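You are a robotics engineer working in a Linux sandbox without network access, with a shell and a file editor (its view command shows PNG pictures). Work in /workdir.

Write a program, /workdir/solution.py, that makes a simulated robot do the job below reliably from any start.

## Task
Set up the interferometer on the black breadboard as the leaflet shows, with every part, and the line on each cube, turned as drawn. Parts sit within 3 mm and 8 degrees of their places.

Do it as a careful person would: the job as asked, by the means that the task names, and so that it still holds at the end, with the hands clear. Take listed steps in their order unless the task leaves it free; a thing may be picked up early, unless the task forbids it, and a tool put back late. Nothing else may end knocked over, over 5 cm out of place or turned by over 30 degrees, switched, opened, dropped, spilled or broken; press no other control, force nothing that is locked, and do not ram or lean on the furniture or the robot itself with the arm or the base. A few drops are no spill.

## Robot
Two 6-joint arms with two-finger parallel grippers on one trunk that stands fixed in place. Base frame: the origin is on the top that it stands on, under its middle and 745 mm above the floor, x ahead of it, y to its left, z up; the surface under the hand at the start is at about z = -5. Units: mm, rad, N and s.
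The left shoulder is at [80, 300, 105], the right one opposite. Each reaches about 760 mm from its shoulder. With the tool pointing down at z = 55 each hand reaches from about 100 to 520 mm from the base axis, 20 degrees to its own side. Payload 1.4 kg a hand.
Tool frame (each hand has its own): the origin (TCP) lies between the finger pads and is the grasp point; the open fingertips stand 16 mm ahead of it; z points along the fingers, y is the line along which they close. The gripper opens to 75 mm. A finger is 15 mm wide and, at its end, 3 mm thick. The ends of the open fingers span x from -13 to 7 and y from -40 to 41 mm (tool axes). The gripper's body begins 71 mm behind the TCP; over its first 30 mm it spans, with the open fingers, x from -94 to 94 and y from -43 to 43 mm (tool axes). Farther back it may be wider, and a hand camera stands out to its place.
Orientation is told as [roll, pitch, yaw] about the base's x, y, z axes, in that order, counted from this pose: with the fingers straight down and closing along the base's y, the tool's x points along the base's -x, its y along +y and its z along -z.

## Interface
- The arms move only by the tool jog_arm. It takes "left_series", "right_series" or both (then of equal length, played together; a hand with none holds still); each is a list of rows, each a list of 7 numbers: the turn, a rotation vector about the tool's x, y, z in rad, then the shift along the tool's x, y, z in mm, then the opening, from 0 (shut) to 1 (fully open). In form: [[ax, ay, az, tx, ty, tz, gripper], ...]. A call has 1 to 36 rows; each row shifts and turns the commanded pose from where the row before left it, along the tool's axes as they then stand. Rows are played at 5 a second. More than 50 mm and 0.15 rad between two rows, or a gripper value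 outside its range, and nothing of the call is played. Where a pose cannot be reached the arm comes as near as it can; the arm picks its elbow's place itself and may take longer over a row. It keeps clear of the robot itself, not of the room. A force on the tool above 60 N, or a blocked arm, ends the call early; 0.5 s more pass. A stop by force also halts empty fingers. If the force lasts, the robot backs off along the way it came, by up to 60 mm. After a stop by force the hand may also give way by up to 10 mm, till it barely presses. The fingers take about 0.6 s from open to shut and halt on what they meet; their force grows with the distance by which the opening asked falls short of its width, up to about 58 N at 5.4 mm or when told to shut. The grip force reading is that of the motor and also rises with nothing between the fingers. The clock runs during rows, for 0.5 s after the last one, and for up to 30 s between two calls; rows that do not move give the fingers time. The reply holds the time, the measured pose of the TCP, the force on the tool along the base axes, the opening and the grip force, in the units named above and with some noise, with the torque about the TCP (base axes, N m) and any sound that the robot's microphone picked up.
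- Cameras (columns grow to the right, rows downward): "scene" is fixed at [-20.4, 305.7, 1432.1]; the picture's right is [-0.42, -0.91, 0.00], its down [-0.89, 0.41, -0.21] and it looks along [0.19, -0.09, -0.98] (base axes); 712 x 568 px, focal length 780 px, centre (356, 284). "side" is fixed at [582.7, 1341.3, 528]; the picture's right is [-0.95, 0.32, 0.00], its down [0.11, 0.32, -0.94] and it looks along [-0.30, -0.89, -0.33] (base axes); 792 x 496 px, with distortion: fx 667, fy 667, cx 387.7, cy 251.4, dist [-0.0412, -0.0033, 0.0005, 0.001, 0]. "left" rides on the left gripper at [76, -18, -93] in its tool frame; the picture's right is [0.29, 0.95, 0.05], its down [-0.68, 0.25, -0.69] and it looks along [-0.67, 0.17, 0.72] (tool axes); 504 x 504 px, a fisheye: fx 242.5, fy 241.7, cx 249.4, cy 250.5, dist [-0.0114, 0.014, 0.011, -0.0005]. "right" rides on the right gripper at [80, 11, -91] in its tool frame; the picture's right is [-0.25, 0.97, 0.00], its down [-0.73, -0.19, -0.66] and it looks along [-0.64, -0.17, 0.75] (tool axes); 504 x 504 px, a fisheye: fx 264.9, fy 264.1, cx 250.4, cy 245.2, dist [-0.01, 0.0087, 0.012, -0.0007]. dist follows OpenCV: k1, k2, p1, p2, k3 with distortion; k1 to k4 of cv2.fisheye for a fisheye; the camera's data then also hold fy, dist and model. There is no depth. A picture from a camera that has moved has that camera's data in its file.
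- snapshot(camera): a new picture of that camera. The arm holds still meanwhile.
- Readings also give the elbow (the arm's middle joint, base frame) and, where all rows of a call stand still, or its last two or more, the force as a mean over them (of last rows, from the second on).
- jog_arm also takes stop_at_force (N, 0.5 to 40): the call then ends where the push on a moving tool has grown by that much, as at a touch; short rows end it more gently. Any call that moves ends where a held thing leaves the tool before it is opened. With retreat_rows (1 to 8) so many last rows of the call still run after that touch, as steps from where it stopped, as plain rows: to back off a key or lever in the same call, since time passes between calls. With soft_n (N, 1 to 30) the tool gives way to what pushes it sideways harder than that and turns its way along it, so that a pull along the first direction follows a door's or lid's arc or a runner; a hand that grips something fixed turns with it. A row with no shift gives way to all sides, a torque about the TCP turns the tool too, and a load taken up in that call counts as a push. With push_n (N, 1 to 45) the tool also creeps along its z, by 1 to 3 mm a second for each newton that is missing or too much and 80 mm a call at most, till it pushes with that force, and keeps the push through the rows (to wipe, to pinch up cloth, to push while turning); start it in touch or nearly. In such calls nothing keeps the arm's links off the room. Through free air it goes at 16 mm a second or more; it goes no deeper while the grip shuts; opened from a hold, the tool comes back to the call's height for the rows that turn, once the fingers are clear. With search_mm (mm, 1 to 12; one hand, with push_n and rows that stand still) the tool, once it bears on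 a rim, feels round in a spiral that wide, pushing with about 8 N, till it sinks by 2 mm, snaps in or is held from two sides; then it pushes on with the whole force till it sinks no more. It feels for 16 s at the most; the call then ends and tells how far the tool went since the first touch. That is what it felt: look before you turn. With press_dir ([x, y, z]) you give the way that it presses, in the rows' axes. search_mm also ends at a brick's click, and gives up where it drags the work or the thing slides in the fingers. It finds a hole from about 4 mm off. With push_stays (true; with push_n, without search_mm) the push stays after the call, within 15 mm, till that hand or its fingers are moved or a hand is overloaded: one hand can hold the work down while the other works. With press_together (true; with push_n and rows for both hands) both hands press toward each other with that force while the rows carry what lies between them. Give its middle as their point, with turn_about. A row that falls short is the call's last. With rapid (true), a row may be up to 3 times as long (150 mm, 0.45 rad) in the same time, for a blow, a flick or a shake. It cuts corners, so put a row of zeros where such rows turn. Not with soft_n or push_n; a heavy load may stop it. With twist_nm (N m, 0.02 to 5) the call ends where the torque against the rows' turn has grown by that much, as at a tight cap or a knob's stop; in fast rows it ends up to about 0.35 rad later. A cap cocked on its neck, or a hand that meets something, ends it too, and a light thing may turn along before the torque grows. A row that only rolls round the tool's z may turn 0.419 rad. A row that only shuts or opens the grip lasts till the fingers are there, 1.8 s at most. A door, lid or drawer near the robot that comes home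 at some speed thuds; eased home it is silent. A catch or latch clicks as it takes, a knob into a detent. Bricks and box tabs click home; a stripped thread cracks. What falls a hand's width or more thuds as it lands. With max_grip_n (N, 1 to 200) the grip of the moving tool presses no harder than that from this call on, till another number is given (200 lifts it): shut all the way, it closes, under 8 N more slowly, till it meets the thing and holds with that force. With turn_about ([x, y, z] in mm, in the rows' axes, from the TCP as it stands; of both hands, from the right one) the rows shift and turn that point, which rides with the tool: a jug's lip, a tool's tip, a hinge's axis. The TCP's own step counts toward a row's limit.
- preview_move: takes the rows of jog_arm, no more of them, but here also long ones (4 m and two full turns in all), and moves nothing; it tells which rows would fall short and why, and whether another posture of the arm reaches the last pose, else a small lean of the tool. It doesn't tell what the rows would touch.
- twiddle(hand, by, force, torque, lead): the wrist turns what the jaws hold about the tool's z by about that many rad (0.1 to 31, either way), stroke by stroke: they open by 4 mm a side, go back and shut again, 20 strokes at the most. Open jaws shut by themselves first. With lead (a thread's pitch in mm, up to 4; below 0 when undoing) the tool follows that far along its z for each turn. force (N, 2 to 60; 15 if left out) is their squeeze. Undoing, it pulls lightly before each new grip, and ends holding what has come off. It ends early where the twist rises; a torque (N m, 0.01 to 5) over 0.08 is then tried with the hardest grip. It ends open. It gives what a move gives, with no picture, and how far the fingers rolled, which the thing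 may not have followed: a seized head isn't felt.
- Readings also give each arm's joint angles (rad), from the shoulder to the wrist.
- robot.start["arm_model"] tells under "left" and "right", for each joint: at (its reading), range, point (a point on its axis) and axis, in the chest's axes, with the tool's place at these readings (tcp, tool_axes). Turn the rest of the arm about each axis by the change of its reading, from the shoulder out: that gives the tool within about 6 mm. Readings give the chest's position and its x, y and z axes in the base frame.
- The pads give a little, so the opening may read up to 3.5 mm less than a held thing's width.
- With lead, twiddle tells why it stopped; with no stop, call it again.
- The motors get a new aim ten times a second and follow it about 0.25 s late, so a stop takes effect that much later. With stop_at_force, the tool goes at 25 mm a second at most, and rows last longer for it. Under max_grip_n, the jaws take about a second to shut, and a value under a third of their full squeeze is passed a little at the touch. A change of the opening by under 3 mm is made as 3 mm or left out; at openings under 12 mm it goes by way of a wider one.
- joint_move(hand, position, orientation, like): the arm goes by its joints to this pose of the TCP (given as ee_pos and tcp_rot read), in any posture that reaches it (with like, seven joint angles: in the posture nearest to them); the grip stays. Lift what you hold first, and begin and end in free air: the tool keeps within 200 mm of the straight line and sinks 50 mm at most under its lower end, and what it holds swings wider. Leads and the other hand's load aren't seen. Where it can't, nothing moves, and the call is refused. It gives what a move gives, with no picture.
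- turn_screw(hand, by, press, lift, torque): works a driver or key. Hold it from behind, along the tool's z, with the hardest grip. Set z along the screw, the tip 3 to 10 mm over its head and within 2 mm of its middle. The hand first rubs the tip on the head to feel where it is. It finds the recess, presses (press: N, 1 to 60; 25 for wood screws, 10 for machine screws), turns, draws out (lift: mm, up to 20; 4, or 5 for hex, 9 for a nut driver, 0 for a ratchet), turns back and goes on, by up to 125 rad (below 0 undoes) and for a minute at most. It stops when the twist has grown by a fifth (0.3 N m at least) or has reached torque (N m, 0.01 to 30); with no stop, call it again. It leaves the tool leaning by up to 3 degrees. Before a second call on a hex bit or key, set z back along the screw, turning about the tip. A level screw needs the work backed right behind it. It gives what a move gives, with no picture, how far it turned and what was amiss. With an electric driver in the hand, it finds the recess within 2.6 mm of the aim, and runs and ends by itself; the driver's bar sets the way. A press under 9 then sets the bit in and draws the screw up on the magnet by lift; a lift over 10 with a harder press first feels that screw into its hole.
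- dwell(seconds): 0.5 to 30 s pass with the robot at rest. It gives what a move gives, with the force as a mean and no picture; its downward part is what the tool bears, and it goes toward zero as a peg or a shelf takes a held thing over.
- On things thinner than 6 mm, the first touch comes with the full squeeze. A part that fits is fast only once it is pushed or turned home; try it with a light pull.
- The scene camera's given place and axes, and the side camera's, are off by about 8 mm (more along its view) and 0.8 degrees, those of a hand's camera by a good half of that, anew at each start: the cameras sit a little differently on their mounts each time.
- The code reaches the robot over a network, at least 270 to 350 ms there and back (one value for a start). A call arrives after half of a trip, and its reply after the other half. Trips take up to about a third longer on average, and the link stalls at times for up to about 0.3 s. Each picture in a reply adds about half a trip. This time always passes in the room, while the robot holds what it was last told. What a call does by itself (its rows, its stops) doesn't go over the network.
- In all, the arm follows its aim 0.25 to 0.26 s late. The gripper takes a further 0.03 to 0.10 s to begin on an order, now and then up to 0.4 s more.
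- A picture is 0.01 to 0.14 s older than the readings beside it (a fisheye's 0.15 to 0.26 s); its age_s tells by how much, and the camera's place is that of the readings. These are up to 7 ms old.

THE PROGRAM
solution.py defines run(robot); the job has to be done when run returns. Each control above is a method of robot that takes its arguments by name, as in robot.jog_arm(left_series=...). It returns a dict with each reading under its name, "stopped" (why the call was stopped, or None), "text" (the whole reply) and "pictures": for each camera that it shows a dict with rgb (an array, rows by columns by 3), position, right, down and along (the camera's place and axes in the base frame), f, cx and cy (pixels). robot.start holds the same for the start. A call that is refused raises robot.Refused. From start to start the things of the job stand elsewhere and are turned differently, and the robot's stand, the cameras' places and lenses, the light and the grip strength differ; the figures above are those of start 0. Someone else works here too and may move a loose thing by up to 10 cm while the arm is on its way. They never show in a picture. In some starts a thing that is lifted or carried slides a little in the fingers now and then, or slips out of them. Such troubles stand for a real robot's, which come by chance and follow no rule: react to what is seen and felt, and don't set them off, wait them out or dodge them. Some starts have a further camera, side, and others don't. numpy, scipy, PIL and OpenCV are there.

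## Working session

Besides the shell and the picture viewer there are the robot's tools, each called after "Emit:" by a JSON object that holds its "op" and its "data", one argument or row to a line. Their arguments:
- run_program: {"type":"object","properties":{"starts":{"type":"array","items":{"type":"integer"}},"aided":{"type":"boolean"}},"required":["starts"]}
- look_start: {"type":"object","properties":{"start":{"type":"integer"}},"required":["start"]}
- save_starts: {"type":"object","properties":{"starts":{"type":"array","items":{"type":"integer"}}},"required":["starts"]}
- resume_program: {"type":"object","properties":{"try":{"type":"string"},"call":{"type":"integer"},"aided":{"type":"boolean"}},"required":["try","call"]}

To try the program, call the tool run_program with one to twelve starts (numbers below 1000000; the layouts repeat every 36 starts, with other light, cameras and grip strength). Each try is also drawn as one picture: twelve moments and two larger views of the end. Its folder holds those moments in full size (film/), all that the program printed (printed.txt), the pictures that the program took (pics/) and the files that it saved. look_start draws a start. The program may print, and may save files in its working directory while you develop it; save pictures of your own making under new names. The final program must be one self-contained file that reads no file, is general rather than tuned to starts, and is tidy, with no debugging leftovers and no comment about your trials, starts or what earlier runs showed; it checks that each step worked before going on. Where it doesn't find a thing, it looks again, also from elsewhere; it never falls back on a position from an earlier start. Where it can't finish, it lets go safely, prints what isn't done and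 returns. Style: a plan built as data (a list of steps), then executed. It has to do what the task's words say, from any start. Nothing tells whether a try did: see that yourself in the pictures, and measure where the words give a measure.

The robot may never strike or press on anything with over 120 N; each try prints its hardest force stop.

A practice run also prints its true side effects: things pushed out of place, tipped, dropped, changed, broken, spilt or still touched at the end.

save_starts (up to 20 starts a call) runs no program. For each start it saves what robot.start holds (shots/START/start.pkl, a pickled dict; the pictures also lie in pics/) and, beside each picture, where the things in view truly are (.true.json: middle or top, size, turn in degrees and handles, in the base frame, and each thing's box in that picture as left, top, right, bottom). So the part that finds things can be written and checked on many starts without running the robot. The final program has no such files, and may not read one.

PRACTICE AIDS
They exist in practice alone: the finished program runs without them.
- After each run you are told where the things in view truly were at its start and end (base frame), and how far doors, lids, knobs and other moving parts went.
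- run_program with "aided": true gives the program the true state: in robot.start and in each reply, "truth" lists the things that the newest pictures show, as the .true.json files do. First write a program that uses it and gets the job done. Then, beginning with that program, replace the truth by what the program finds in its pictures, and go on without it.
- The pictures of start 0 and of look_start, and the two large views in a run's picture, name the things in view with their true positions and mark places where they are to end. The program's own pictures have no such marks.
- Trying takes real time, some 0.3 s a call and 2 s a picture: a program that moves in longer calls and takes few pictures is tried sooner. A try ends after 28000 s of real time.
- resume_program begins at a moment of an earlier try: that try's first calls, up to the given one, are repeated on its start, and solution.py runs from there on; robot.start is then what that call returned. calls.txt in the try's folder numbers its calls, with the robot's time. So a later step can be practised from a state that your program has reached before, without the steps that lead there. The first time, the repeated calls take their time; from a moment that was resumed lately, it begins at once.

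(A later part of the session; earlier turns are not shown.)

```bash
cd /workdir && cat src/c_kinematics.py src/c_kinematics_hand.py src/d_camera.py src/f_match.py src/g_room.py
```

```text
# ---------------------------------------------------------------- kinematics

# The arm with all angles zero: upper arm upright, forearm and tool straight ahead.
SHOULDER, UPPER_ARM, FOREARM, WRIST = 20, 264, (245, 60), 74
WRIST_TO_TCP = np.array([44, 0, 166.2])
JOINT_AXES = np.array([EZ, EY, EY, EY, EZ, EX])
JOINT_POINTS = np.cumsum([[0, 0, 0], [SHOULDER, 0, 0], [0, 0, UPPER_ARM],
                          [FOREARM[0], 0, FOREARM[1]], [WRIST, 0, 0], [0, 0, 0]], axis=0)
TOOL_AT_ZERO = pose(EY * np.pi / 2, JOINT_POINTS[-1]) @ pose(at=WRIST_TO_TCP)
JOINT_LOW = np.array([-2.58, -0.85, -1.535, -1.535, -1.535, -2.059])
JOINT_HIGH = np.array([2.58, 2.059, 1.483, 1.535, 1.535, 2.059])
POINT_DOWN = spin(EY, np.pi)

# How far friction makes each joint trail its command, and its gear play.
DRAG = np.array([0.28, 0.66, 0.52, 0.53, 0.56, 0.38]) * DEG
PLAY = np.array([0.14, 0.04, 0.02, 0.03, 0.09, 0.04]) * DEG
# A joint that has less far to go is left where it is.
LEAST_TURN = np.array([0.03, 0.15, 0.15, 0.15, 0.15, 0.15]) * DEG
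# How far each joint gives for one N m.
GIVE = np.array([0, 0.06, 0.12, 0.06, 0.38, 0]) * DEG
# Covariance of a calibrated hand camera's pose, and of the scene camera's given pose.
ARM_NOISE = np.diag([0.09 * DEG] * 3 + [0.35] * 3) ** 2
SCENE_NOISE = np.diag([0.6 * DEG] * 3 + [7, 7, 14]) ** 2


def forward(q):
    """Tool pose in the frame of the arm's own foot."""
    T = np.eye(4)
    for i, (axis, point) in enumerate(zip(JOINT_AXES, JOINT_POINTS)):
        step = spin(axis, q[..., i])
        step[..., :3, 3] = point - step[..., :3, :3] @ point
        T = T @ step
    return T @ TOOL_AT_ZERO


def backward(T):
    """Joint angles for tool poses in the frame of the arm's foot; NaN beyond its reach."""
    wrist = apply(T, -WRIST_TO_TCP)
    swing = np.arctan2(wrist[..., 1], wrist[..., 0])
    R = spin(EZ, -swing) @ T
    yaw = np.arcsin(np.clip(R[..., 1, 2], -1, 1))
    pitch = np.arctan2(-R[..., 2, 2], R[..., 0, 2])
    out = norm(wrist[..., :2], axis=-1) - SHOULDER - WRIST * np.cos(pitch)
    up = wrist[..., 2] + WRIST * np.sin(pitch)
    a, b, c = UPPER_ARM, np.hypot(*FOREARM), np.hypot(out, up)
    with np.errstate(invalid="ignore"):
        shoulder = np.arctan2(out, up) - np.arccos((a * a + c * c - b * b) / (2 * a * c))
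        elbow = np.arcsin((a * a + b * b - c * c) / (2 * a * b)) + np.arctan2(*FOREARM[::-1])
    R = spin(EZ, -yaw) @ spin(EY, -pitch) @ R
    roll = np.arctan2(R[..., 2, 1], R[..., 1, 1])
    return np.stack([swing, shoulder, elbow, pitch - shoulder - elbow, yaw, roll], -1)


def joint_room(q):
    """Angle left to a joint limit, a stretched elbow or a wrist over the foot; negative if out of reach."""
    forearm = q[..., 1] + q[..., 2]
    out = (SHOULDER + UPPER_ARM * np.sin(q[..., 1]) + FOREARM[0] * np.cos(forearm) + FOREARM[1] * np.sin(forearm)
           + WRIST * np.cos(forearm + q[..., 3]))
    limits = np.minimum(q - JOINT_LOW, JOINT_HIGH - q).min(-1)
    return np.nan_to_num(np.min([limits, (q[..., 2] + 1.15) / 2, (out - 80) / 300], 0), nan=-1.0)


def sag(q):
    """How far each joint gives, unseen by its motor, under the weight of the links beyond it."""
    pitch, yaw = q[..., 1:4].sum(-1), q[..., 4]
    at_wrist = np.cos(pitch) * (1.1 + 0.95 * np.cos(yaw))
    at_elbow = at_wrist + 5.25 * np.cos(q[..., 1] + q[..., 2] - 0.24)
    at_shoulder = at_elbow + 8.5 * np.sin(q[..., 1])
    sideways = -0.96 * np.sin(pitch) * np.sin(yaw)
    return np.stack([0 * yaw, at_shoulder, at_elbow, at_wrist, sideways, 0 * yaw], -1) * GIVE


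class ArmModel:
    """Where tool and hand camera truly are for given joint angles."""

    # Spread of each error: foot tilt, foot shift, joint zeros, camera turn and camera shift.
    SPREAD = np.r_[np.array([0.4, 1.2]) * DEG, [0.7] * 3, np.array([1.2, 0.7, 1.2, 2.5, 2, 2.5]) * DEG,
                   [0.35 * DEG] * 3, [3.5, 3.5, 6]]

    def __init__(self, foot, mount):
        self.foot = np.asarray(foot, float)
        self.given_mount = mount
        self.set_errors(np.zeros(len(self.SPREAD)))

    def set_errors(self, errors):
        self.errors = errors
        self.base = pose([*errors[:2], 0], self.foot + errors[2:5])
        self.zeros = errors[5:11]
        self.mount = self.given_mount @ nudge(errors[11:])

    def tool(self, q):
        return self.base @ forward(q + self.zeros + sag(q))

    def angles(self, T):
        q = backward(inv(self.base) @ T) - self.zeros
        return q - sag(q - sag(q))


# Sections through a finger, in the tool frame: z, lowest and highest x, thickness.
FINGER = np.array([(15.5, -4, 7, 3), (0, -18, 9.5, 7), (-20, -38, 12.5, 12), (-32, -56, 14, 17),
                   (-52, -100, 17, 25), (-68, -100, 18, 25)])
FULL_OPENING = 75.5


def hand_hulls(opening):
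    """Corners of convex pieces that together cover the fingers and the gripper's body."""
    hulls = [grid((-94, 13), (-45, 45), (-85, -66)), grid((-75, -13), (-31, 31), (-150, -85))]
    for side in (-1, 1):
        sections = [grid((back, front), side * (opening / 2 + np.array([0, thick])), [z])
                    for z, back, front, thick in FINGER]
        hulls += [np.vstack(pair) for pair in zip(sections, sections[1:])]
    return hulls


def hand_points(opening, mount):
    """Points that outline the fingers, the gripper's body and the camera on its mount."""
    points = [grid(np.linspace(-94, 13, 7), np.linspace(-45, 45, 6), [-67]),
              apply(mount, grid((-22, 0, 22), (-22, 0, 22), (-34, -12, 10))),
              np.linspace((13, 0, -100), mount[:3, 3], 5)]
    for z in (15.5, 10, 5, 0, -6, -13, -20, -25, -30, -35, -39, -44, -48, -52):
        back, front, thick = (np.interp(-z, -FINGER[:, 0], column) for column in FINGER.T[1:])
        outer = opening / 2 + thick
        points += [grid((back, front), (-outer, outer), [z]), grid([back], (-opening / 2, opening / 2), [z])]
    return np.vstack(points)


def forearm_points(q):
    """Points under the forearm and the wrist's motor, in the frame of the arm's foot."""
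    wrist = forward(q * [1, 1, 1, 1, 0, 0])
    forearm = forward(q * [1, 1, 1, 0, 0, 0])
    return np.concatenate([apply(wrist, grid((-142, -110), (-30, 30), (-134, -195))),
                           apply(forearm, grid([5], (-45, 45), (-240, -320, -400)))], -2)


# ---------------------------------------------------------------- pictures

def camera_pose(picture):
    axes = np.array([picture[key] for key in ("right", "down", "along")]).T
    return pose(Rotation.from_matrix(axes).as_rotvec(), picture["position"])


def sample(image, pixels, mode=cv2.INTER_LINEAR, border=cv2.BORDER_CONSTANT):
    """Image values at an array of pixel positions; zero outside."""
    flat = pixels.reshape(-1, 2)
    width = min(max(len(flat), 1), 4096)
    padded = np.zeros((max(1, -(-len(flat) // width)) * width, 2), np.float32)
    padded[:len(flat)] = flat
    values = cv2.remap(image, padded.reshape(-1, width, 2), None, mode, borderMode=border)
    values = values.reshape(len(padded), -1)[:len(flat)]
    return values.reshape(pixels.shape[:-1] + image.shape[2:])


class Lens:
    """Maps points in a camera's own frame to pixels."""

    def __init__(self, picture):
        self.fisheye = picture.get("model") == "fisheye"
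        self.focal = np.array([picture["f"], picture.get("fy", picture["f"])], np.float32)
        self.centre = np.array([picture["cx"], picture["cy"]], np.float32)
        self.dist = [float(k) for k in picture.get("dist", np.zeros(5))]
        self.shape = picture["rgb"].shape[:2]

    def project(self, points):
        x, y, z = np.moveaxis(points, -1, 0)
        k = self.dist
        if self.fisheye:
            r = np.sqrt(x * x + y * y) + 1e-9
            t = np.arctan2(r, z)
            t2 = t * t
            gain = t * (1 + t2 * (k[0] + t2 * (k[1] + t2 * (k[2] + t2 * k[3])))) / r
        else:
            z = np.maximum(z, 1e-3)
            r2 = np.minimum((x * x + y * y) / (z * z), 1)
            gain = (1 + r2 * (k[0] + r2 * (k[1] + r2 * k[4]))) / z
        gain = np.where(z > 1, gain, 1e3)
        return np.stack([x * gain, y * gain], -1) * self.focal + self.centre


def ramp(x, zero, one):
    return np.clip((x - zero) / (one - zero), 0, 1)


class View:
    """A picture with the pose of its camera, and the edges and paints found in it."""

    TABLE = grid(range(120, 520, 20), range(-600, 800, 20), [0])

    def __init__(self, picture, T, covered=()):
        self.rgb = np.ascontiguousarray(picture["rgb"], np.uint8)
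        self.lens = Lens(picture)
        self.T = T
        self.valid = np.ones(self.lens.shape, np.uint8)
        if self.lens.fisheye:
            labels = cv2.connectedComponents(np.uint8(cv2.blur(self.rgb, (5, 5)).max(2) < 9))[1]
            rim = np.isin(labels, [n for n in labels[[0, 0, -1, -1], [0, -1, 0, -1]] if n])
            self.valid[ndimage.binary_dilation(rim, iterations=7)] = 0
        for corners in covered:
            pixels = self.lens.project(corners)
            cv2.fillConvexPoly(self.valid, cv2.convexHull(np.int32(pixels.clip(-3e3, 3e3).round())), 0)
        self.valid = cv2.erode(self.valid, np.ones((3, 3)), borderValue=0)
        self.table_pixels = self.project(self.TABLE[self.shows(self.TABLE)])

    def at(self, T):
        """The same picture with another pose for its camera."""
        view = copy.copy(self)
        view.T = T
        return view

    def project(self, points):
        return self.lens.project((points - self.T[:3, 3]) @ self.T[:3, :3])

    def shows(self, points):
        return sample(self.valid, self.project(points)) > 0.9

    @property
    def balanced(self):
        """The picture divided by the table's colour."""
        colours = sample(self.rgb, self.table_pixels)
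        if len(colours) < 50:
            colours = self.rgb[self.valid > 0]
        light = colours.sum(1)
        low, high = np.percentile(light, [45, 80])
        return np.float32(self.rgb / (np.median(colours[(light >= low) & (light <= high)], 0) + 1))

    @lru_cache(maxsize=8)
    def tensor(self):
        """Energy of colour steps and of thin lines, by direction: xx - yy, 2 xy and xx + yy."""
        def slopes(image):
            return [cv2.Scharr(image, -1, *order) / 32 for order in ((1, 0), (0, 1))]

        def energy(x, y):
            return np.dstack([np.mean(g, 2) for g in (x * x - y * y, 2 * x * y, x * x + y * y)])

        x, y = slopes(cv2.GaussianBlur(np.sqrt(self.balanced + 0.05), (0, 0), 0.7))
        return energy(x, y) + energy(*slopes(x)) + energy(*slopes(y))

    @cached_property
    def edges(self):
        """Edge direction as a doubled angle, of length near one on a clear edge."""
        directed, energy = np.split(self.tensor(), [2], 2)
        floor = 0.006 ** 2 + 4 * np.percentile(energy[self.valid > 0], 30)
        return np.float32(directed / (energy + floor) * self.valid[..., None])

    @cached_property
    def bare_table(self):
        """One where the picture shows the table: wide, plain stretches of its colour."""
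        colour = cv2.blur(self.balanced, (3, 3))
        light = colour.mean(2)
        plain = np.uint8((np.abs(np.log(light + 1e-3)) < 0.5) & (np.ptp(colour, axis=2) < 0.17 * light)
                         & (norm(cv2.blur(self.edges, (3, 3)), axis=2) < 0.6) & (self.valid > 0))
        labels = cv2.connectedComponents(cv2.erode(plain, np.ones((3, 3))), connectivity=4)[1]
        wide = np.unique(labels[cv2.distanceTransform(plain, cv2.DIST_L2, 3) > 20])
        return cv2.dilate(np.uint8(np.isin(labels, wide)), np.ones((5, 5)))

    def changes(self, earlier):
        """One where the picture differs from an earlier one of the same fixed camera."""
        gap = cv2.blur(np.sqrt(self.balanced + 0.05) - np.sqrt(earlier.balanced + 0.05), (2, 2))
        gap = cv2.blur(np.abs(gap).max(2), (3, 3))
        return np.float32(gap > 0.035 + 2 * np.median(gap))

    @cached_property
    def paints(self):
        """For each paint, how well each pixel suits it, from 0 to 255."""
        hue, saturation, value = cv2.split(cv2.cvtColor(self.balanced + 0.03, cv2.COLOR_RGB2HSV))

        def tint(middle, width, least=0.4):
            return ramp(np.abs(wrap(hue - middle, 360)), width + 8, width) * ramp(saturation, least / 2, least)

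        grey = ramp(saturation, 0.45, 0.25)
        maps = dict(red=tint(355, 14), orange=tint(24, 10), brass=tint(38, 14, 0.35), yellow=tint(52, 12),
                    green=tint(130, 30), blue=tint(212, 18), black=ramp(value, 0.9, 0.62),
                    ink=ramp(value / cv2.dilate(value, np.ones((9, 9))), 0.95, 0.7),
                    white=grey * ramp(value, 1.0, 1.3), alloy=grey * ramp(value, 0.6, 1.0),
                    card=grey * ramp(value, 0.7, 1.1))
        return {paint: np.uint8(255 * suits * self.valid) for paint, suits in maps.items()}


# ---------------------------------------------------------------- fitting shapes to pictures

def visible_features(shape, size, T, view, coarseness=0.03):
    """What the view sees of the shape at T: edge points, their normals in the picture, skin by paint."""
    eye = apply(inv(T), view.T[:3, 3]) / size
    mesh = coarseness * 1.5 ** np.round(np.log(norm(eye)) / np.log(1.5))
    points, along, skin = shape.seen_from(*mesh * np.round(eye / mesh))
    points = apply(T, points * size)
    step = unit(view.project(points + 0.5 * along @ T[:3, :3].T) - view.project(points))
    return points, np.c_[-step[:, 1], step[:, 0]], {paint: apply(T, p * size) for paint, p in skin.items()}


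def doubled(normals):
    return np.stack([normals[..., 0] ** 2 - normals[..., 1] ** 2, 2 * normals[..., 0] * normals[..., 1]], -1)


def paint_shares(skin, view):
    """Each telling paint with its share of the verdict."""
    weights = {paint: len(points) ** 0.3 for paint, points in skin.items() if paint in view.paints}
    return [(paint, weight / sum(weights.values())) for paint, weight in weights.items()]


def verdict(edge, paint):
    return np.maximum(edge + 0.15, 0) / 1.15 * (0.1 + 0.9 * paint ** 1.5)


def match(shape, size, poses, views):
    """How well the views show the shape, from 0 to 1, at each of some poses that differ little."""
    poses = poses.reshape(-1, 4, 4)
    middle = poses[norm(poses - poses.mean(0), axis=(1, 2)).argmin()]
    total, weight = np.zeros(len(poses)), np.zeros(len(poses))
    for view in views:
        points, normals, skin = visible_features(shape, size, middle, view, 0.12)
        if len(points) < 5:
            continue
        to_camera = np.float32(inv(view.T) @ poses @ inv(middle))

        def pixels(p):
            return view.lens.project(np.float32(p) @ np.swapaxes(to_camera[:, :3, :3], 1, 2) + to_camera[:, None, :3, 3])

        at = pixels(points)
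        shown = sample(view.valid, at).mean(1)
        edge = np.sum(sample(view.edges, at) * doubled(normals), 2).mean(1) / (shown + 0.02)
        paint, known = 0.01, 0.02
        for name, share in paint_shares(skin, view):
            at = pixels(skin[name])
            paint += share * sample(view.paints[name], at).mean(1) / 255
            known += share * sample(view.valid, at).mean(1)
        total += shown * verdict(edge, paint / known)
        weight += shown
    return total / np.maximum(weight, 0.3)


def outline_match(shape, size, T, views):
    """The share of the shape's edges that lie right on edges in the views."""
    hits, count = 0, 5
    for view in views:
        points, normals, _ = visible_features(shape, size, T, view)
        found, weight = nearest_edges(view, points, normals, 2)
        hits += weight @ np.exp(-np.sum((found - view.project(points)) ** 2, 1))
        count += view.shows(points).sum()
    return hits / count


def nearest_edges(view, points, normals, reach):
    """Look along each normal for the picture's edge: its pixel, and a weight from 0 to 1."""
    steps = np.arange(-reach - 0.5, reach + 0.6, 0.5)
    start = view.project(points)
    line = start[:, None] + normals[:, None] * steps[:, None]
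    across = doubled(normals)[:, None]
    strength = np.sqrt(np.maximum(np.sum(sample(view.tensor(), line, cv2.INTER_CUBIC)[..., :2] * across, 2), 0))
    clear = np.sum(sample(view.edges, line) * across, 2)[:, 1:-1]
    peak = (strength[:, 1:-1] >= strength[:, :-2]) & (strength[:, 1:-1] > strength[:, 2:])
    merit = peak * np.maximum(clear, 0) * strength[:, 1:-1] ** 0.3 * np.exp(-(steps[1:-1] / reach) ** 2)
    rows, best = np.arange(len(points)), merit.argmax(1)
    fine = np.clip(peak_offset(*[strength[rows, best + k] for k in range(3)]), -0.5, 0.5)
    weight = (merit[rows, best] > 0) * ramp(clear[rows, best], 0.15, 0.8)
    return start + normals * (steps[best + 1] + 0.5 * fine)[:, None], weight


def refine(shape, size, T, views, freedom, frame=None, reaches=(4, 3, 2, 2, 1.5, 1.5)):
    """Move the pose T until the shape's edges lie on those in the views.

    freedom holds the expected error of T: turns about and shifts along the axes of frame.
    """
    frame = pose(at=T[:3, 3]) if frame is None else frame
    freedom, x = np.asarray(freedom, float), np.zeros(6)

    def moved(x):
        return frame @ nudge(x * freedom) @ inv(frame) @ T

    for reach in reaches:
        now = moved(x)
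        trials = moved(x + np.vstack([np.zeros(6), 0.01 * np.eye(6)])) @ inv(now)
        A, b = np.eye(6), -x
        for view in views:
            points, normals, _ = visible_features(shape, size, now, view)
            if len(points) < 5:
                continue
            found, weight = nearest_edges(view, points, normals, reach)
            gaps = np.sum((view.project(apply(trials, points)) - found) * normals, 2)
            J = (gaps[1:] - gaps[0]) / 0.01
            weight = weight / (1 + (gaps[0] / (0.4 * reach)) ** 2)
            A, b = A + (J * weight) @ J.T, b - J @ (weight * gaps[0])
        x = x + np.linalg.solve(A, b)
    return moved(x)


# ---------------------------------------------------------------- obstacles

CELL, MAP_CORNER = 2.5, np.array([-300.0, -1100.0])
CELLS = np.float32(on_plane(np.stack(np.meshgrid(np.arange(480), np.arange(920)), -1) * CELL + MAP_CORNER))
PART_HEIGHT, CLUTTER_HEIGHT, HIGH_CLUTTER_HEIGHT, BULKY_HEIGHT = 108, 30, 55, 145
LEAFLET_DEPTH, LEAFLET_SLOPE = 200, 1.42
# Whatever stands this far beside and behind the board's middle may be another kit's leaflet.
FAR_CORNER = (485, 205)
# The camera mast and the arms' feet: x, y, radius and height.
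ROBOT_PILLARS = [(0, 0, 55, 48), (0, 0, 32, 110), (0, 0, 25, 900), (60, 300, 48, 150), (60, -300, 48, 150)]


def to_cells(points):
    return (points[..., :2] - MAP_CORNER) / CELL


def disc(radius):
    return cv2.getStructuringElement(cv2.MORPH_ELLIPSE, (2 * int(round(radius / CELL)) + 1,) * 2)


def raise_to(heights, outline, height):
    """Raise the cells under the outline's convex hull to at least this height."""
    corners = cv2.convexHull(np.int32(to_cells(outline).round().clip(0, np.array(heights.shape[::-1]) - 1)))
    x, y, w, h = cv2.boundingRect(corners)
    patch = cv2.fillConvexPoly(np.zeros((h, w), np.float32), corners - (x, y), float(height))
    np.maximum(heights[y:y + h, x:x + w], patch, out=heights[y:y + h, x:x + w])


def leaflet_heights(mask):
    """The leaflets, as ramps that rise from the straight near edges of wide patches in the mask."""
    heights = np.zeros(mask.shape, np.float32)
    wide = cv2.morphologyEx(np.uint8(mask), cv2.MORPH_OPEN, disc(50))
    near_edge = np.uint8(wide > np.roll(wide, 2, axis=1))
    segments = cv2.HoughLinesP(near_edge, 1, 0.25 * DEG, 40, minLineLength=100 / CELL, maxLineGap=60 / CELL)
    for ends in [] if segments is None else segments.reshape(-1, 2, 2) * CELL + MAP_CORNER:
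        x, y = ends[1] - ends[0]
        edge = upright(on_plane(ends.mean(0)), wrap(np.arctan2(-x, y), np.pi))
        if abs(yaw_of(edge)) < 35 * DEG:
            length = np.hypot(x, y) / 2
            left, right = (length + sample(np.float32(mask), to_cells(apply(edge, grid(
                [10], side * (length + np.arange(70)), [0])))).sum() for side in (1, -1))
            depth, along, _ = np.moveaxis(apply(inv(edge), CELLS), -1, 0)
            inside = (depth < LEAFLET_DEPTH) & (along > -right) & (along < left)
            heights = np.maximum(heights, inside * LEAFLET_SLOPE * depth)
    return heights


def backdrop(views, board, size, table):
    """Heights of whatever covers the table in overhead views: from the sure to the worst case."""
    pixels = [view.project(CELLS + EZ * table) for view in views]
    seen = np.any([sample(view.valid, at) > 0.5 for view, at in zip(views, pixels)], 0)
    covered = np.all([sample(view.bare_table, at) < 0.5 for view, at in zip(views, pixels)], 0)
    on_board = apply(inv(board), CELLS)[..., :2] / size
    covered &= np.any(np.abs(on_board) > np.add(BOARD_HALF, 8), -1)
    sure = leaflet_heights(covered & seen & (on_board[..., 1] > 130))
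    far_corners = covered & (np.abs(size * on_board[..., 0]) > FAR_CORNER[0])
    sure[far_corners] = np.clip(LEAFLET_SLOPE * (size * on_board[far_corners, 1] - FAR_CORNER[1]), 0, 300)
    sure[np.all(np.abs(on_board) < BOARD_HALF, -1)] = BOARD_THICK * size
    for x, y, radius, height in ROBOT_PILLARS:
        sure[norm(CELLS - np.float32([x, y, 0]), axis=-1) < radius] = height
    bulky = cv2.morphologyEx(np.uint8(covered), cv2.MORPH_OPEN, disc(21)) & (np.abs(on_board[..., 0]) > 440)
    likely = np.maximum(sure, CLUTTER_HEIGHT * covered)
    worst = np.max([sure, HIGH_CLUTTER_HEIGHT * covered, BULKY_HEIGHT * bulky], 0)
    return [np.float32(heights) for heights in (sure, likely, worst, worst)]


class Room:
    """Height maps of the obstacles, widened by growing margins."""

    MARGINS = (2.5, 5, 10, 22)
    PRICES = (1000, 4, 1, 0.25)
    BLOCKED = 1000

    def __init__(self, table, backdrop, outlines=()):
        self.table = table
        things = np.zeros(CELLS.shape[:2], np.float32)
        for outline in outlines:
            raise_to(things, outline, outline[:, 2].max() - table)
        widened = [cv2.dilate(np.maximum(heights, things), disc(margin))
                   for heights, margin in zip(backdrop, self.MARGINS)]
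        self.maps = np.dstack([heights + np.float32(0.6 * margin) * (heights > 0)
                               for heights, margin in zip(widened, self.MARGINS)])

    def risk(self, points, over_table=2.5):
        """The price of nearness for each set of points; BLOCKED or more if they would touch."""
        heights = np.maximum(sample(self.maps, to_cells(points), cv2.INTER_NEAREST), over_table)
        return np.sqrt(np.sum(points[..., 2:] - self.table < heights, -2)) @ self.PRICES
```

```bash
cd /workdir && cat src/g_search.py src/h_arm.py
```

```text
# ---------------------------------------------------------------- finding parts

def scan(kind, size, views, places, count):
    """Those of the places where the views look most as if such a part stood there."""
    paint, (_, _, height), _, reach = kind.mark
    votes, voters = np.zeros(len(places)), np.full(len(places), 1e-9)
    marks = np.float32(places + EZ * size * height)
    for view in views:
        pixels, distance = view.project(marks), norm(marks - view.T[:3, 3], axis=1)
        gaps = cv2.distanceTransform(np.uint8(view.paints[paint] * (1 - view.bare_table) < 75), cv2.DIST_L2, 3)
        weight = sample(view.valid, pixels) * (view.lens.focal[0] / distance) ** 2
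        votes += weight * (sample(gaps, pixels) * distance / view.lens.focal[0] < reach)
        voters += weight
    places = places[votes > 0.55 * voters]
    scores = np.zeros(len(places))
    tiles = (places[:, :2] // 80) @ (1, 100)
    for here in (tiles == tile for tile in np.unique(tiles)):
        near = nearest_views(views, places[here].mean(0) + EZ * size * height, 3)
        scores[here] = np.max([match(kind.shape, size, pose(at=places[here]) @ turn, near)
                               for turn in standing_turns(kind, 22.5)], 0)
    return peaks_among(places, scores, 20, count)


def peaks_among(points, scores, apart, count):
    peaks = []
    while len(peaks) < count and scores.max(initial=0) > 0.1:
        peaks.append(points[scores.argmax()])
        scores[norm(points - peaks[-1], axis=1) < apart] = 0
    return peaks


def standing_turns(kind, step=15):
    return spin(EZ, np.arange(0, kind.period - 1e-6, step * DEG))


def nearest_views(views, point, count):
    """The views that show a point in most detail, no two from the same direction."""
    chosen = []
    for view in sorted(views[::-1], key=lambda view: norm(view.T[:3, 3] - point) / view.lens.focal[0]):
        alike = [unit(view.T[:3, 3] - point) @ unit(other.T[:3, 3] - point) > 0.98 for other in chosen]
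        if len(chosen) < count and not any(alike) and view.shows(point + grid(*[(-10, 10)] * 3)).all():
            chosen.append(view)
    return chosen


def best_matches(kind, size, views, turns, places, count=1):
    """The best (score, pose) pairs among the given turns, each at the best of the places."""
    found = []
    for turn in turns:
        poses = pose(at=places) @ turn
        scores = match(kind.shape, size, poses, views)
        found.append((scores.max(), poses[scores.argmax()]))
    return sorted(found, key=lambda entry: -entry[0])[:count]


def patch_round(place, reach, step):
    steps = np.arange(-round(reach / step), round(reach / step) + 1) * step
    offsets = grid(steps, steps, [0])
    return place + offsets[norm(offsets, axis=1) < reach + step / 2]


def fit_standing(kind, size, views, place, reach):
    """Score and pose of a part that stands within reach of a place."""
    found = []
    for _, T in best_matches(kind, size, views, standing_turns(kind), patch_round(place, reach, 2), 3):
        T = refine(kind.shape, size, T, views, (0, 0, 0.2, 4, 4, 0), reaches=(3, 2, 1.5))
        found.append((match(kind.shape, size, T, views)[0], T))
    return max(found, key=lambda entry: entry[0])


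def fit_near(kind, size, views, T, reach):
    """Pose of a part that may have been shifted within reach of T, and turned a little."""
    turns = spin(EZ, np.arange(-12, 13, 4) * DEG) @ pose(turn_of(T))
    fits = [refine(kind.shape, size, start, views, (0, 0, 0.1, reach / 3, reach / 3, 0.5), reaches=(3, 2, 1.5, 1.5))
            for _, start in [(0, T)] + best_matches(kind, size, views, turns, patch_round(T[:3, 3], reach, 1), 2)]
    return max(fits, key=lambda fit: outline_match(kind.shape, size, fit, views))


def fit_held(kind, size, view, T, downs, leeway):
    """Pose, in the tool frame, of a part that was at T and may since have rolled, or slid in one of these directions."""
    moves = nudge(grid(np.arange(-8, 9, 2) * DEG, [0], [0], [0], [0], np.arange(-6, 16, 1.5)))
    fits = []
    for frame in spin(EY, downs):
        starts = frame @ moves @ inv(frame) @ T
        fits += [refine(kind.shape, size, start, [view], (0.015, 0, 0.01, leeway, 0.3, 1.5), frame, (3, 2, 1.5, 1.5))
                 for start in [T, *starts[np.argsort(-match(kind.shape, size, starts, [view]))[:8]]]]
    return max(fits, key=lambda fit: outline_match(kind.shape, size, fit, [view]) * (1 - 0.12 * ramp(norm(fit - T), 1, 6)))


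def find_blobs(paint, radius, views, points, count):
    """Those of the points where the views best agree on a lump of this paint and radius."""
    votes, voters = np.zeros(len(points)), np.full(len(points), 0.5)
    for view in views:
        sums = cv2.integral(view.paints[paint] * (1 - view.bare_table), sdepth=cv2.CV_32F) / 255
        scale = view.lens.focal[0] / norm(points - view.T[:3, 3], axis=1)
        seen = view.shows(points) & (scale > 0.4) & (scale < 2)
        pixels, scale = view.project(points[seen]), scale[seen]
        inner, outer = (sample(sums, pixels[:, None] + half[:, None, None] * grid((-1, 1), (-1, 1)), border=cv2.BORDER_REPLICATE)
                        @ (1, -1, -1, 1) / (4 * half ** 2) for half in (radius * scale, 2 * radius * scale))
        votes[seen] += scale * np.maximum(inner - outer, 0) ** 0.3
        voters[seen] += scale
    points, scores = points[votes > 0.2 * voters], (votes / voters)[votes > 0.2 * voters]
    around = KDTree(points).query_ball_point(points, 9)
    return peaks_among(points, scores * [s >= scores[near].max() for s, near in zip(scores, around)], 12, count)


def fit_tumbled(kind, size, views, place):
    """Score and pose of a part that lies anyhow, with its mark near a place."""
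    chance = np.random.default_rng(0)
    turns = pose(Rotation.random(int(350 * kind.period), chance).as_rotvec()) @ pose(at=-size * np.array(kind.mark.centre))
    found = best_matches(kind, size, views, turns, place + grid(*[(-4, 0, 4)] * 3), 60)
    for spread, count in ((1, 40), (0.7, 20), (0.4, 6)):
        trials = [about(place, nudge(chance.normal(0, spread * np.repeat([0.12, 2.5], 3), (250, 6)))) @ T for _, T in found]
        scores = [match(kind.shape, size, poses, views) for poses in trials]
        found = sorted([(s.max(), poses[s.argmax()]) for s, poses in zip(scores, trials)], key=lambda e: -e[0])[:count]
    fits = [refine(kind.shape, size, T, views, np.repeat([0.1, 3], 3), pose(at=place)) for _, T in found]
    T = max(fits, key=lambda fit: outline_match(kind.shape, size, fit, views) * match(kind.shape, size, fit, views)[0])
    return match(kind.shape, size, T, views)[0], T


# ---------------------------------------------------------------- arms

class Trouble(Exception):
    """Something didn't go as planned."""


class NoWay(Trouble):
    """A move was given up before it began."""


class Lost(Trouble):
    """A part is no longer where it was believed to be."""


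def effort(poses):
    """For each step along a series of poses, the share of one row's limit that it takes."""
    steps = nudge_of(inv(poses[:-1]) @ poses[1:])
    return np.maximum(norm(steps[:, :3], axis=1) / 0.145, norm(steps[:, 3:], axis=1) / 48)


def between(knots, at):
    """Linear interpolation between the rows of knots, at fractional row numbers."""
    return np.stack([np.interp(at, np.arange(len(knots)), column) for column in np.transpose(knots)], -1)


def eased(knots, pace=0.85):
    """A path through joint angles that starts and ends gently."""
    fine = between(knots, np.linspace(0, len(knots) - 1, 12 * len(knots) - 11))
    spent = np.r_[0, np.cumsum(effort(forward(fine)) + 1e-9)]
    count = int(spent[-1] / pace) + 3
    speed = np.minimum(np.minimum(np.arange(count), np.arange(count)[::-1]) + 1, 3)
    return between(fine, np.interp(np.cumsum(speed) / speed.sum() * spent[-1], spent, np.arange(len(fine))))


class Arm:
    """One arm: moves it along joint paths, allowing for friction, and takes its pictures."""

    def __init__(self, robot, hand):
        self.robot, self.hand = robot, hand
        self.side = 1 if hand == "left" else -1
        self.foot = shift(60, 300 * self.side, 105)
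        mount = inv(self.read_pose(robot.start)) @ camera_pose(robot.start["pictures"][hand])
        self.model = ArmModel(self.foot[:3, 3], mount)
        self.rest = np.array([95 * self.side, -14, -10, 72, 0, 0]) * DEG
        self.command = self.motors = self.read_motors(robot.start)
        self.slack, self.lead = np.zeros(6), np.zeros(6)
        self.asked_opening = self.opening = robot.start[hand + "_opening"]
        self.load = np.zeros((0, 3))
        self.first_view = self.view(robot.start["pictures"][hand])

    def read_pose(self, reply):
        turn = Rotation.from_euler("xyz", reply[self.hand + "_tcp_rot"]).as_rotvec()
        return pose(turn, reply[self.hand + "_ee_pos"]) @ POINT_DOWN

    def read_motors(self, reply):
        """The motor angles that best suit both the joint readings and the pose reading."""
        j = reply[self.hand + "_joint angles"]
        q = np.array([-self.side * j[0], j[1], j[3] - np.pi / 2, j[4],
                      self.side * (j[5] - np.pi / 2), -self.side * j[6]])
        trials = forward(q + 0.04 * DEG * np.vstack([np.zeros(6), np.eye(6)]))
        gaps = nudge_of(inv(self.read_pose(reply)) @ self.foot @ trials) / np.repeat([0.06 * DEG, 0.3], 3)
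        J = gaps[1:] - gaps[0]
        return q - 0.04 * DEG * np.linalg.solve(J @ J.T + np.eye(6), J @ gaps[0])

    @property
    def angles(self):
        return self.motors + self.slack

    @property
    def tool(self):
        return self.model.tool(self.angles)

    def rows(self, commands):
        """The series that takes the commanded pose through these joint angles, at the asked opening."""
        poses = forward(np.array([self.command, *commands]))
        grip = float(np.clip(self.asked_opening / FULL_OPENING, 0, 1))
        return {self.hand + "_series": [[*map(float, step), grip] for step in nudge_of(inv(poses[:-1]) @ poses[1:])]}

    def play(self, commands, **options):
        """Command these joint angles, one to a row; returns why the call ended early, if it did."""
        reply = self.robot.jog_arm(**self.rows(commands), **options)
        motors = self.read_motors(reply)
        self.slack = np.clip(self.slack - (motors - self.motors), -PLAY, PLAY)
        self.motors, self.opening = motors, reply[self.hand + "_opening"]
        ended = reply["stopped"] or ("out of reach" if "out of reach" in reply["text"] else None)
        self.command = motors if ended else commands[-1]
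        return ended

    def can_follow(self, path):
        """Whether the robot finds this path clear of itself."""
        rows = self.rows(path[::-(len(path) // 36 + 1)][::-1])
        return "would fall short" not in self.robot.preview_move(**rows)["text"]

    def follow(self, path):
        """Go through these joint angles, with the command leading each moving joint by its friction."""
        steps = np.diff([self.angles, *path], axis=0)
        limit = (DRAG + PLAY) * (np.abs(steps).sum(0) > LEAST_TURN)
        commands, self.lead = [self.command], self.command - self.angles
        for q, step in zip(path, steps):
            self.lead = np.clip(self.lead + 2 * limit * step / LEAST_TURN, -limit, limit)
            pieces = int(1.05 * effort(forward(np.array([commands[-1], q + self.lead])))[0]) + 1
            commands += list(np.linspace(commands[-1], q + self.lead, pieces + 1)[1:])
        commands = np.array(commands[1:] + commands[-1:])
        for chunk in np.array_split(commands, -(-len(commands) // 36)):
            ended = self.play(chunk)
            if ended:
                raise Trouble(f"the {self.hand} arm was stopped: {ended}")

    def trim(self, share):
        """In free air, what remains between command and reading is an offset to allow for."""
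        self.command = self.command + share * (self.angles + self.lead - self.command)

    def glide(self, T, stride=5):
        """Move the tool straight to T, by so many mm a row."""
        self.follow(self.straight(self.tool, T, stride))

    def straight(self, start, end, stride):
        way = nudge_of(inv(start) @ end)
        count = int(max(norm(way[3:]), 150 * norm(way[:3])) / stride) + 1
        path = self.model.angles(start @ nudge(np.outer(np.arange(1, count + 1) / count, way)))
        if joint_room(path).min() < -0.03:
            raise NoWay(f"the {self.hand} arm can't go straight there")
        return path

    def bringing(self, point, target):
        """The tool pose that brings a point of the tool to the target without turning the wrist sideways."""
        now, then = apply(inv(self.model.base), [apply(self.tool, point), target])
        swing = spin(EZ, np.arctan2(then[1], then[0]) - np.arctan2(now[1], now[0]))
        T = self.model.base @ swing @ inv(self.model.base) @ self.tool
        return pose(at=target - apply(T, point)) @ T

    def come_down(self, point, target, within):
        """Lower a point of the tool to the target, again and again until it arrives near enough."""
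        for attempt in range(8):
            T = self.bringing(point, target)
            above = shift(z=9) @ T
            self.follow([*self.straight(self.tool, above, 5), *self.straight(above, T, 2)])
            self.trim(0.7)
            if norm((apply(self.tool, point) - target)[:2]) < within + 0.06 * attempt:
                return

    def relax(self):
        """Stop pressing on whatever the tool touches."""
        self.play(np.linspace(self.command, self.motors, 4)[1:])

    def set_opening(self, opening, **options):
        self.asked_opening = min(opening, FULL_OPENING)
        self.play([self.command] * 3, **options)

    def risk(self, room, q, points=None):
        """The room's price for these joint angles; points in the tool frame stand for the hand."""
        if points is None:
            points = np.vstack([hand_points(max(self.opening, self.asked_opening), self.model.mount), self.load])
        return room.risk(np.concatenate([apply(self.model.tool(q), points),
                                         apply(self.model.base, forearm_points(q))], -2))

    def raised(self, q, height):
        """Joint angles with the tool higher up, leaning outward no more than that takes."""
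        T = self.model.tool(q)
        across = apply(spin(EZ, q[0]), EY)
        ways = self.model.angles(shift(z=height) @ about(T[:3, 3], spin(across, -np.arange(0, 50, 4) * DEG)) @ T)
        fit = joint_room(ways) > min(0.04, joint_room(q) - 1e-3)
        if fit.any():
            return ways[fit.argmax()]
        return q - np.eye(6)[1] * height / max(norm((T - self.foot)[:2, 3]), 300)

    def way_price(self, room, knots):
        """The price of a path for its length and its risks. It may lead out of a tight spot, but into none."""
        steps = effort(self.model.tool(knots))
        path = between(knots, np.concatenate([i + spaced(0, 1, 0.4 / (n + 0.1)) for i, n in enumerate(steps)]))
        tools = self.model.tool(path)
        low = apply(tools, np.vstack([16 * EZ, self.load]))[1:, :, 2].min(1) < room.table + PART_HEIGHT + 10
        risk = self.risk(room, path) + Room.BLOCKED * (joint_room(path) < 0)
        risk[np.logical_and.accumulate(risk >= Room.BLOCKED)] /= 20
        return ((1 + 3 * risk[1:]) @ effort(tools) + 0.15 * low @ norm(np.diff(tools[:, :2, 3], axis=0), axis=1)
                + Room.BLOCKED * (risk.max() >= Room.BLOCKED))

    def ways(self, goal):
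        """Families of paths to these joint angles, from the direct to the roundabout."""
        rises, falls = ([self.raised(q, height) for height in (0, 30, 60, 100, 140, 190)] for q in (self.angles, goal))
        for swing, bend in ((0.5, 0.5), (0.4, 1), (0.6, 0), (0, 1), (1, 0)):
            share = np.array([swing] + [bend] * 5)
            yield [rises[:up + 1] + [rises[up] + share * (falls[down] - rises[up])] + falls[down::-1]
                   for up, down in itertools.product(range(6), repeat=2)]
        for postures in self.viewpoints[:120, 1:].reshape(3, -1, 5):
            yield [rises[:4] + [np.r_[self.angles[0], q], np.r_[goal[0], q]] + falls[3::-1] for q in postures]

    def travel(self, room, goal, onward=()):
        """Go to the joint angles by the least risky way over the obstacles, if it can go onward from there."""
        for ways in self.ways(goal):
            prices = [self.way_price(room, np.array(knots)) for knots in ways]
            path = eased(np.array(ways[np.argmin(prices)]))
            if min(prices) < Room.BLOCKED and self.can_follow([*path, *onward]):
                self.follow(path)
                self.trim(0.5)
                return
        raise NoWay(f"the {self.hand} arm has no clear way")

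    @cached_property
    def viewpoints(self):
        """Many joint angles that hold the hand above the parts, looking down or ahead."""
        swing, radius, height, turn, lean, aside = np.random.default_rng(0).uniform(
            (-2.3, 80, 25, -1.7, -0.9, -0.5), (2.3, 560, 130, 1.7, 0.2, 0.5), (14000, 6)).T
        q = backward(spin(EZ, swing) @ shift(radius, 0, PART_HEIGHT + height - self.foot[2, 3])
                     @ spin(EY, lean) @ spin(EX, aside) @ spin(EZ, turn) @ POINT_DOWN)
        return q[(joint_room(q) > 0.05) & (self.side * q[:, 0] > -1.4)]

    def would_see(self, q, points):
        """For each of these joint angles: which points the camera would show, and their offsets from it."""
        cameras = np.float32(self.model.tool(q) @ self.model.mount)
        offsets = np.float32(points) - cameras[:, None, :3, 3]
        pixels = self.first_view.lens.project(offsets @ cameras[:, :3, :3])
        return sample(cv2.erode(self.first_view.valid, np.ones((49, 49))), pixels) > 0.9, offsets

    def view(self, picture, holding=False):
        """The picture with the hand masked out, unless it is of a part between the fingers."""
        hulls = [] if holding else hand_hulls(self.opening)
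        return View(picture, self.tool @ self.model.mount, [apply(inv(self.model.mount), hull) for hull in hulls])

    def look(self, holding=False):
        return self.view(self.robot.snapshot(camera=self.hand)["pictures"][self.hand], holding)
```

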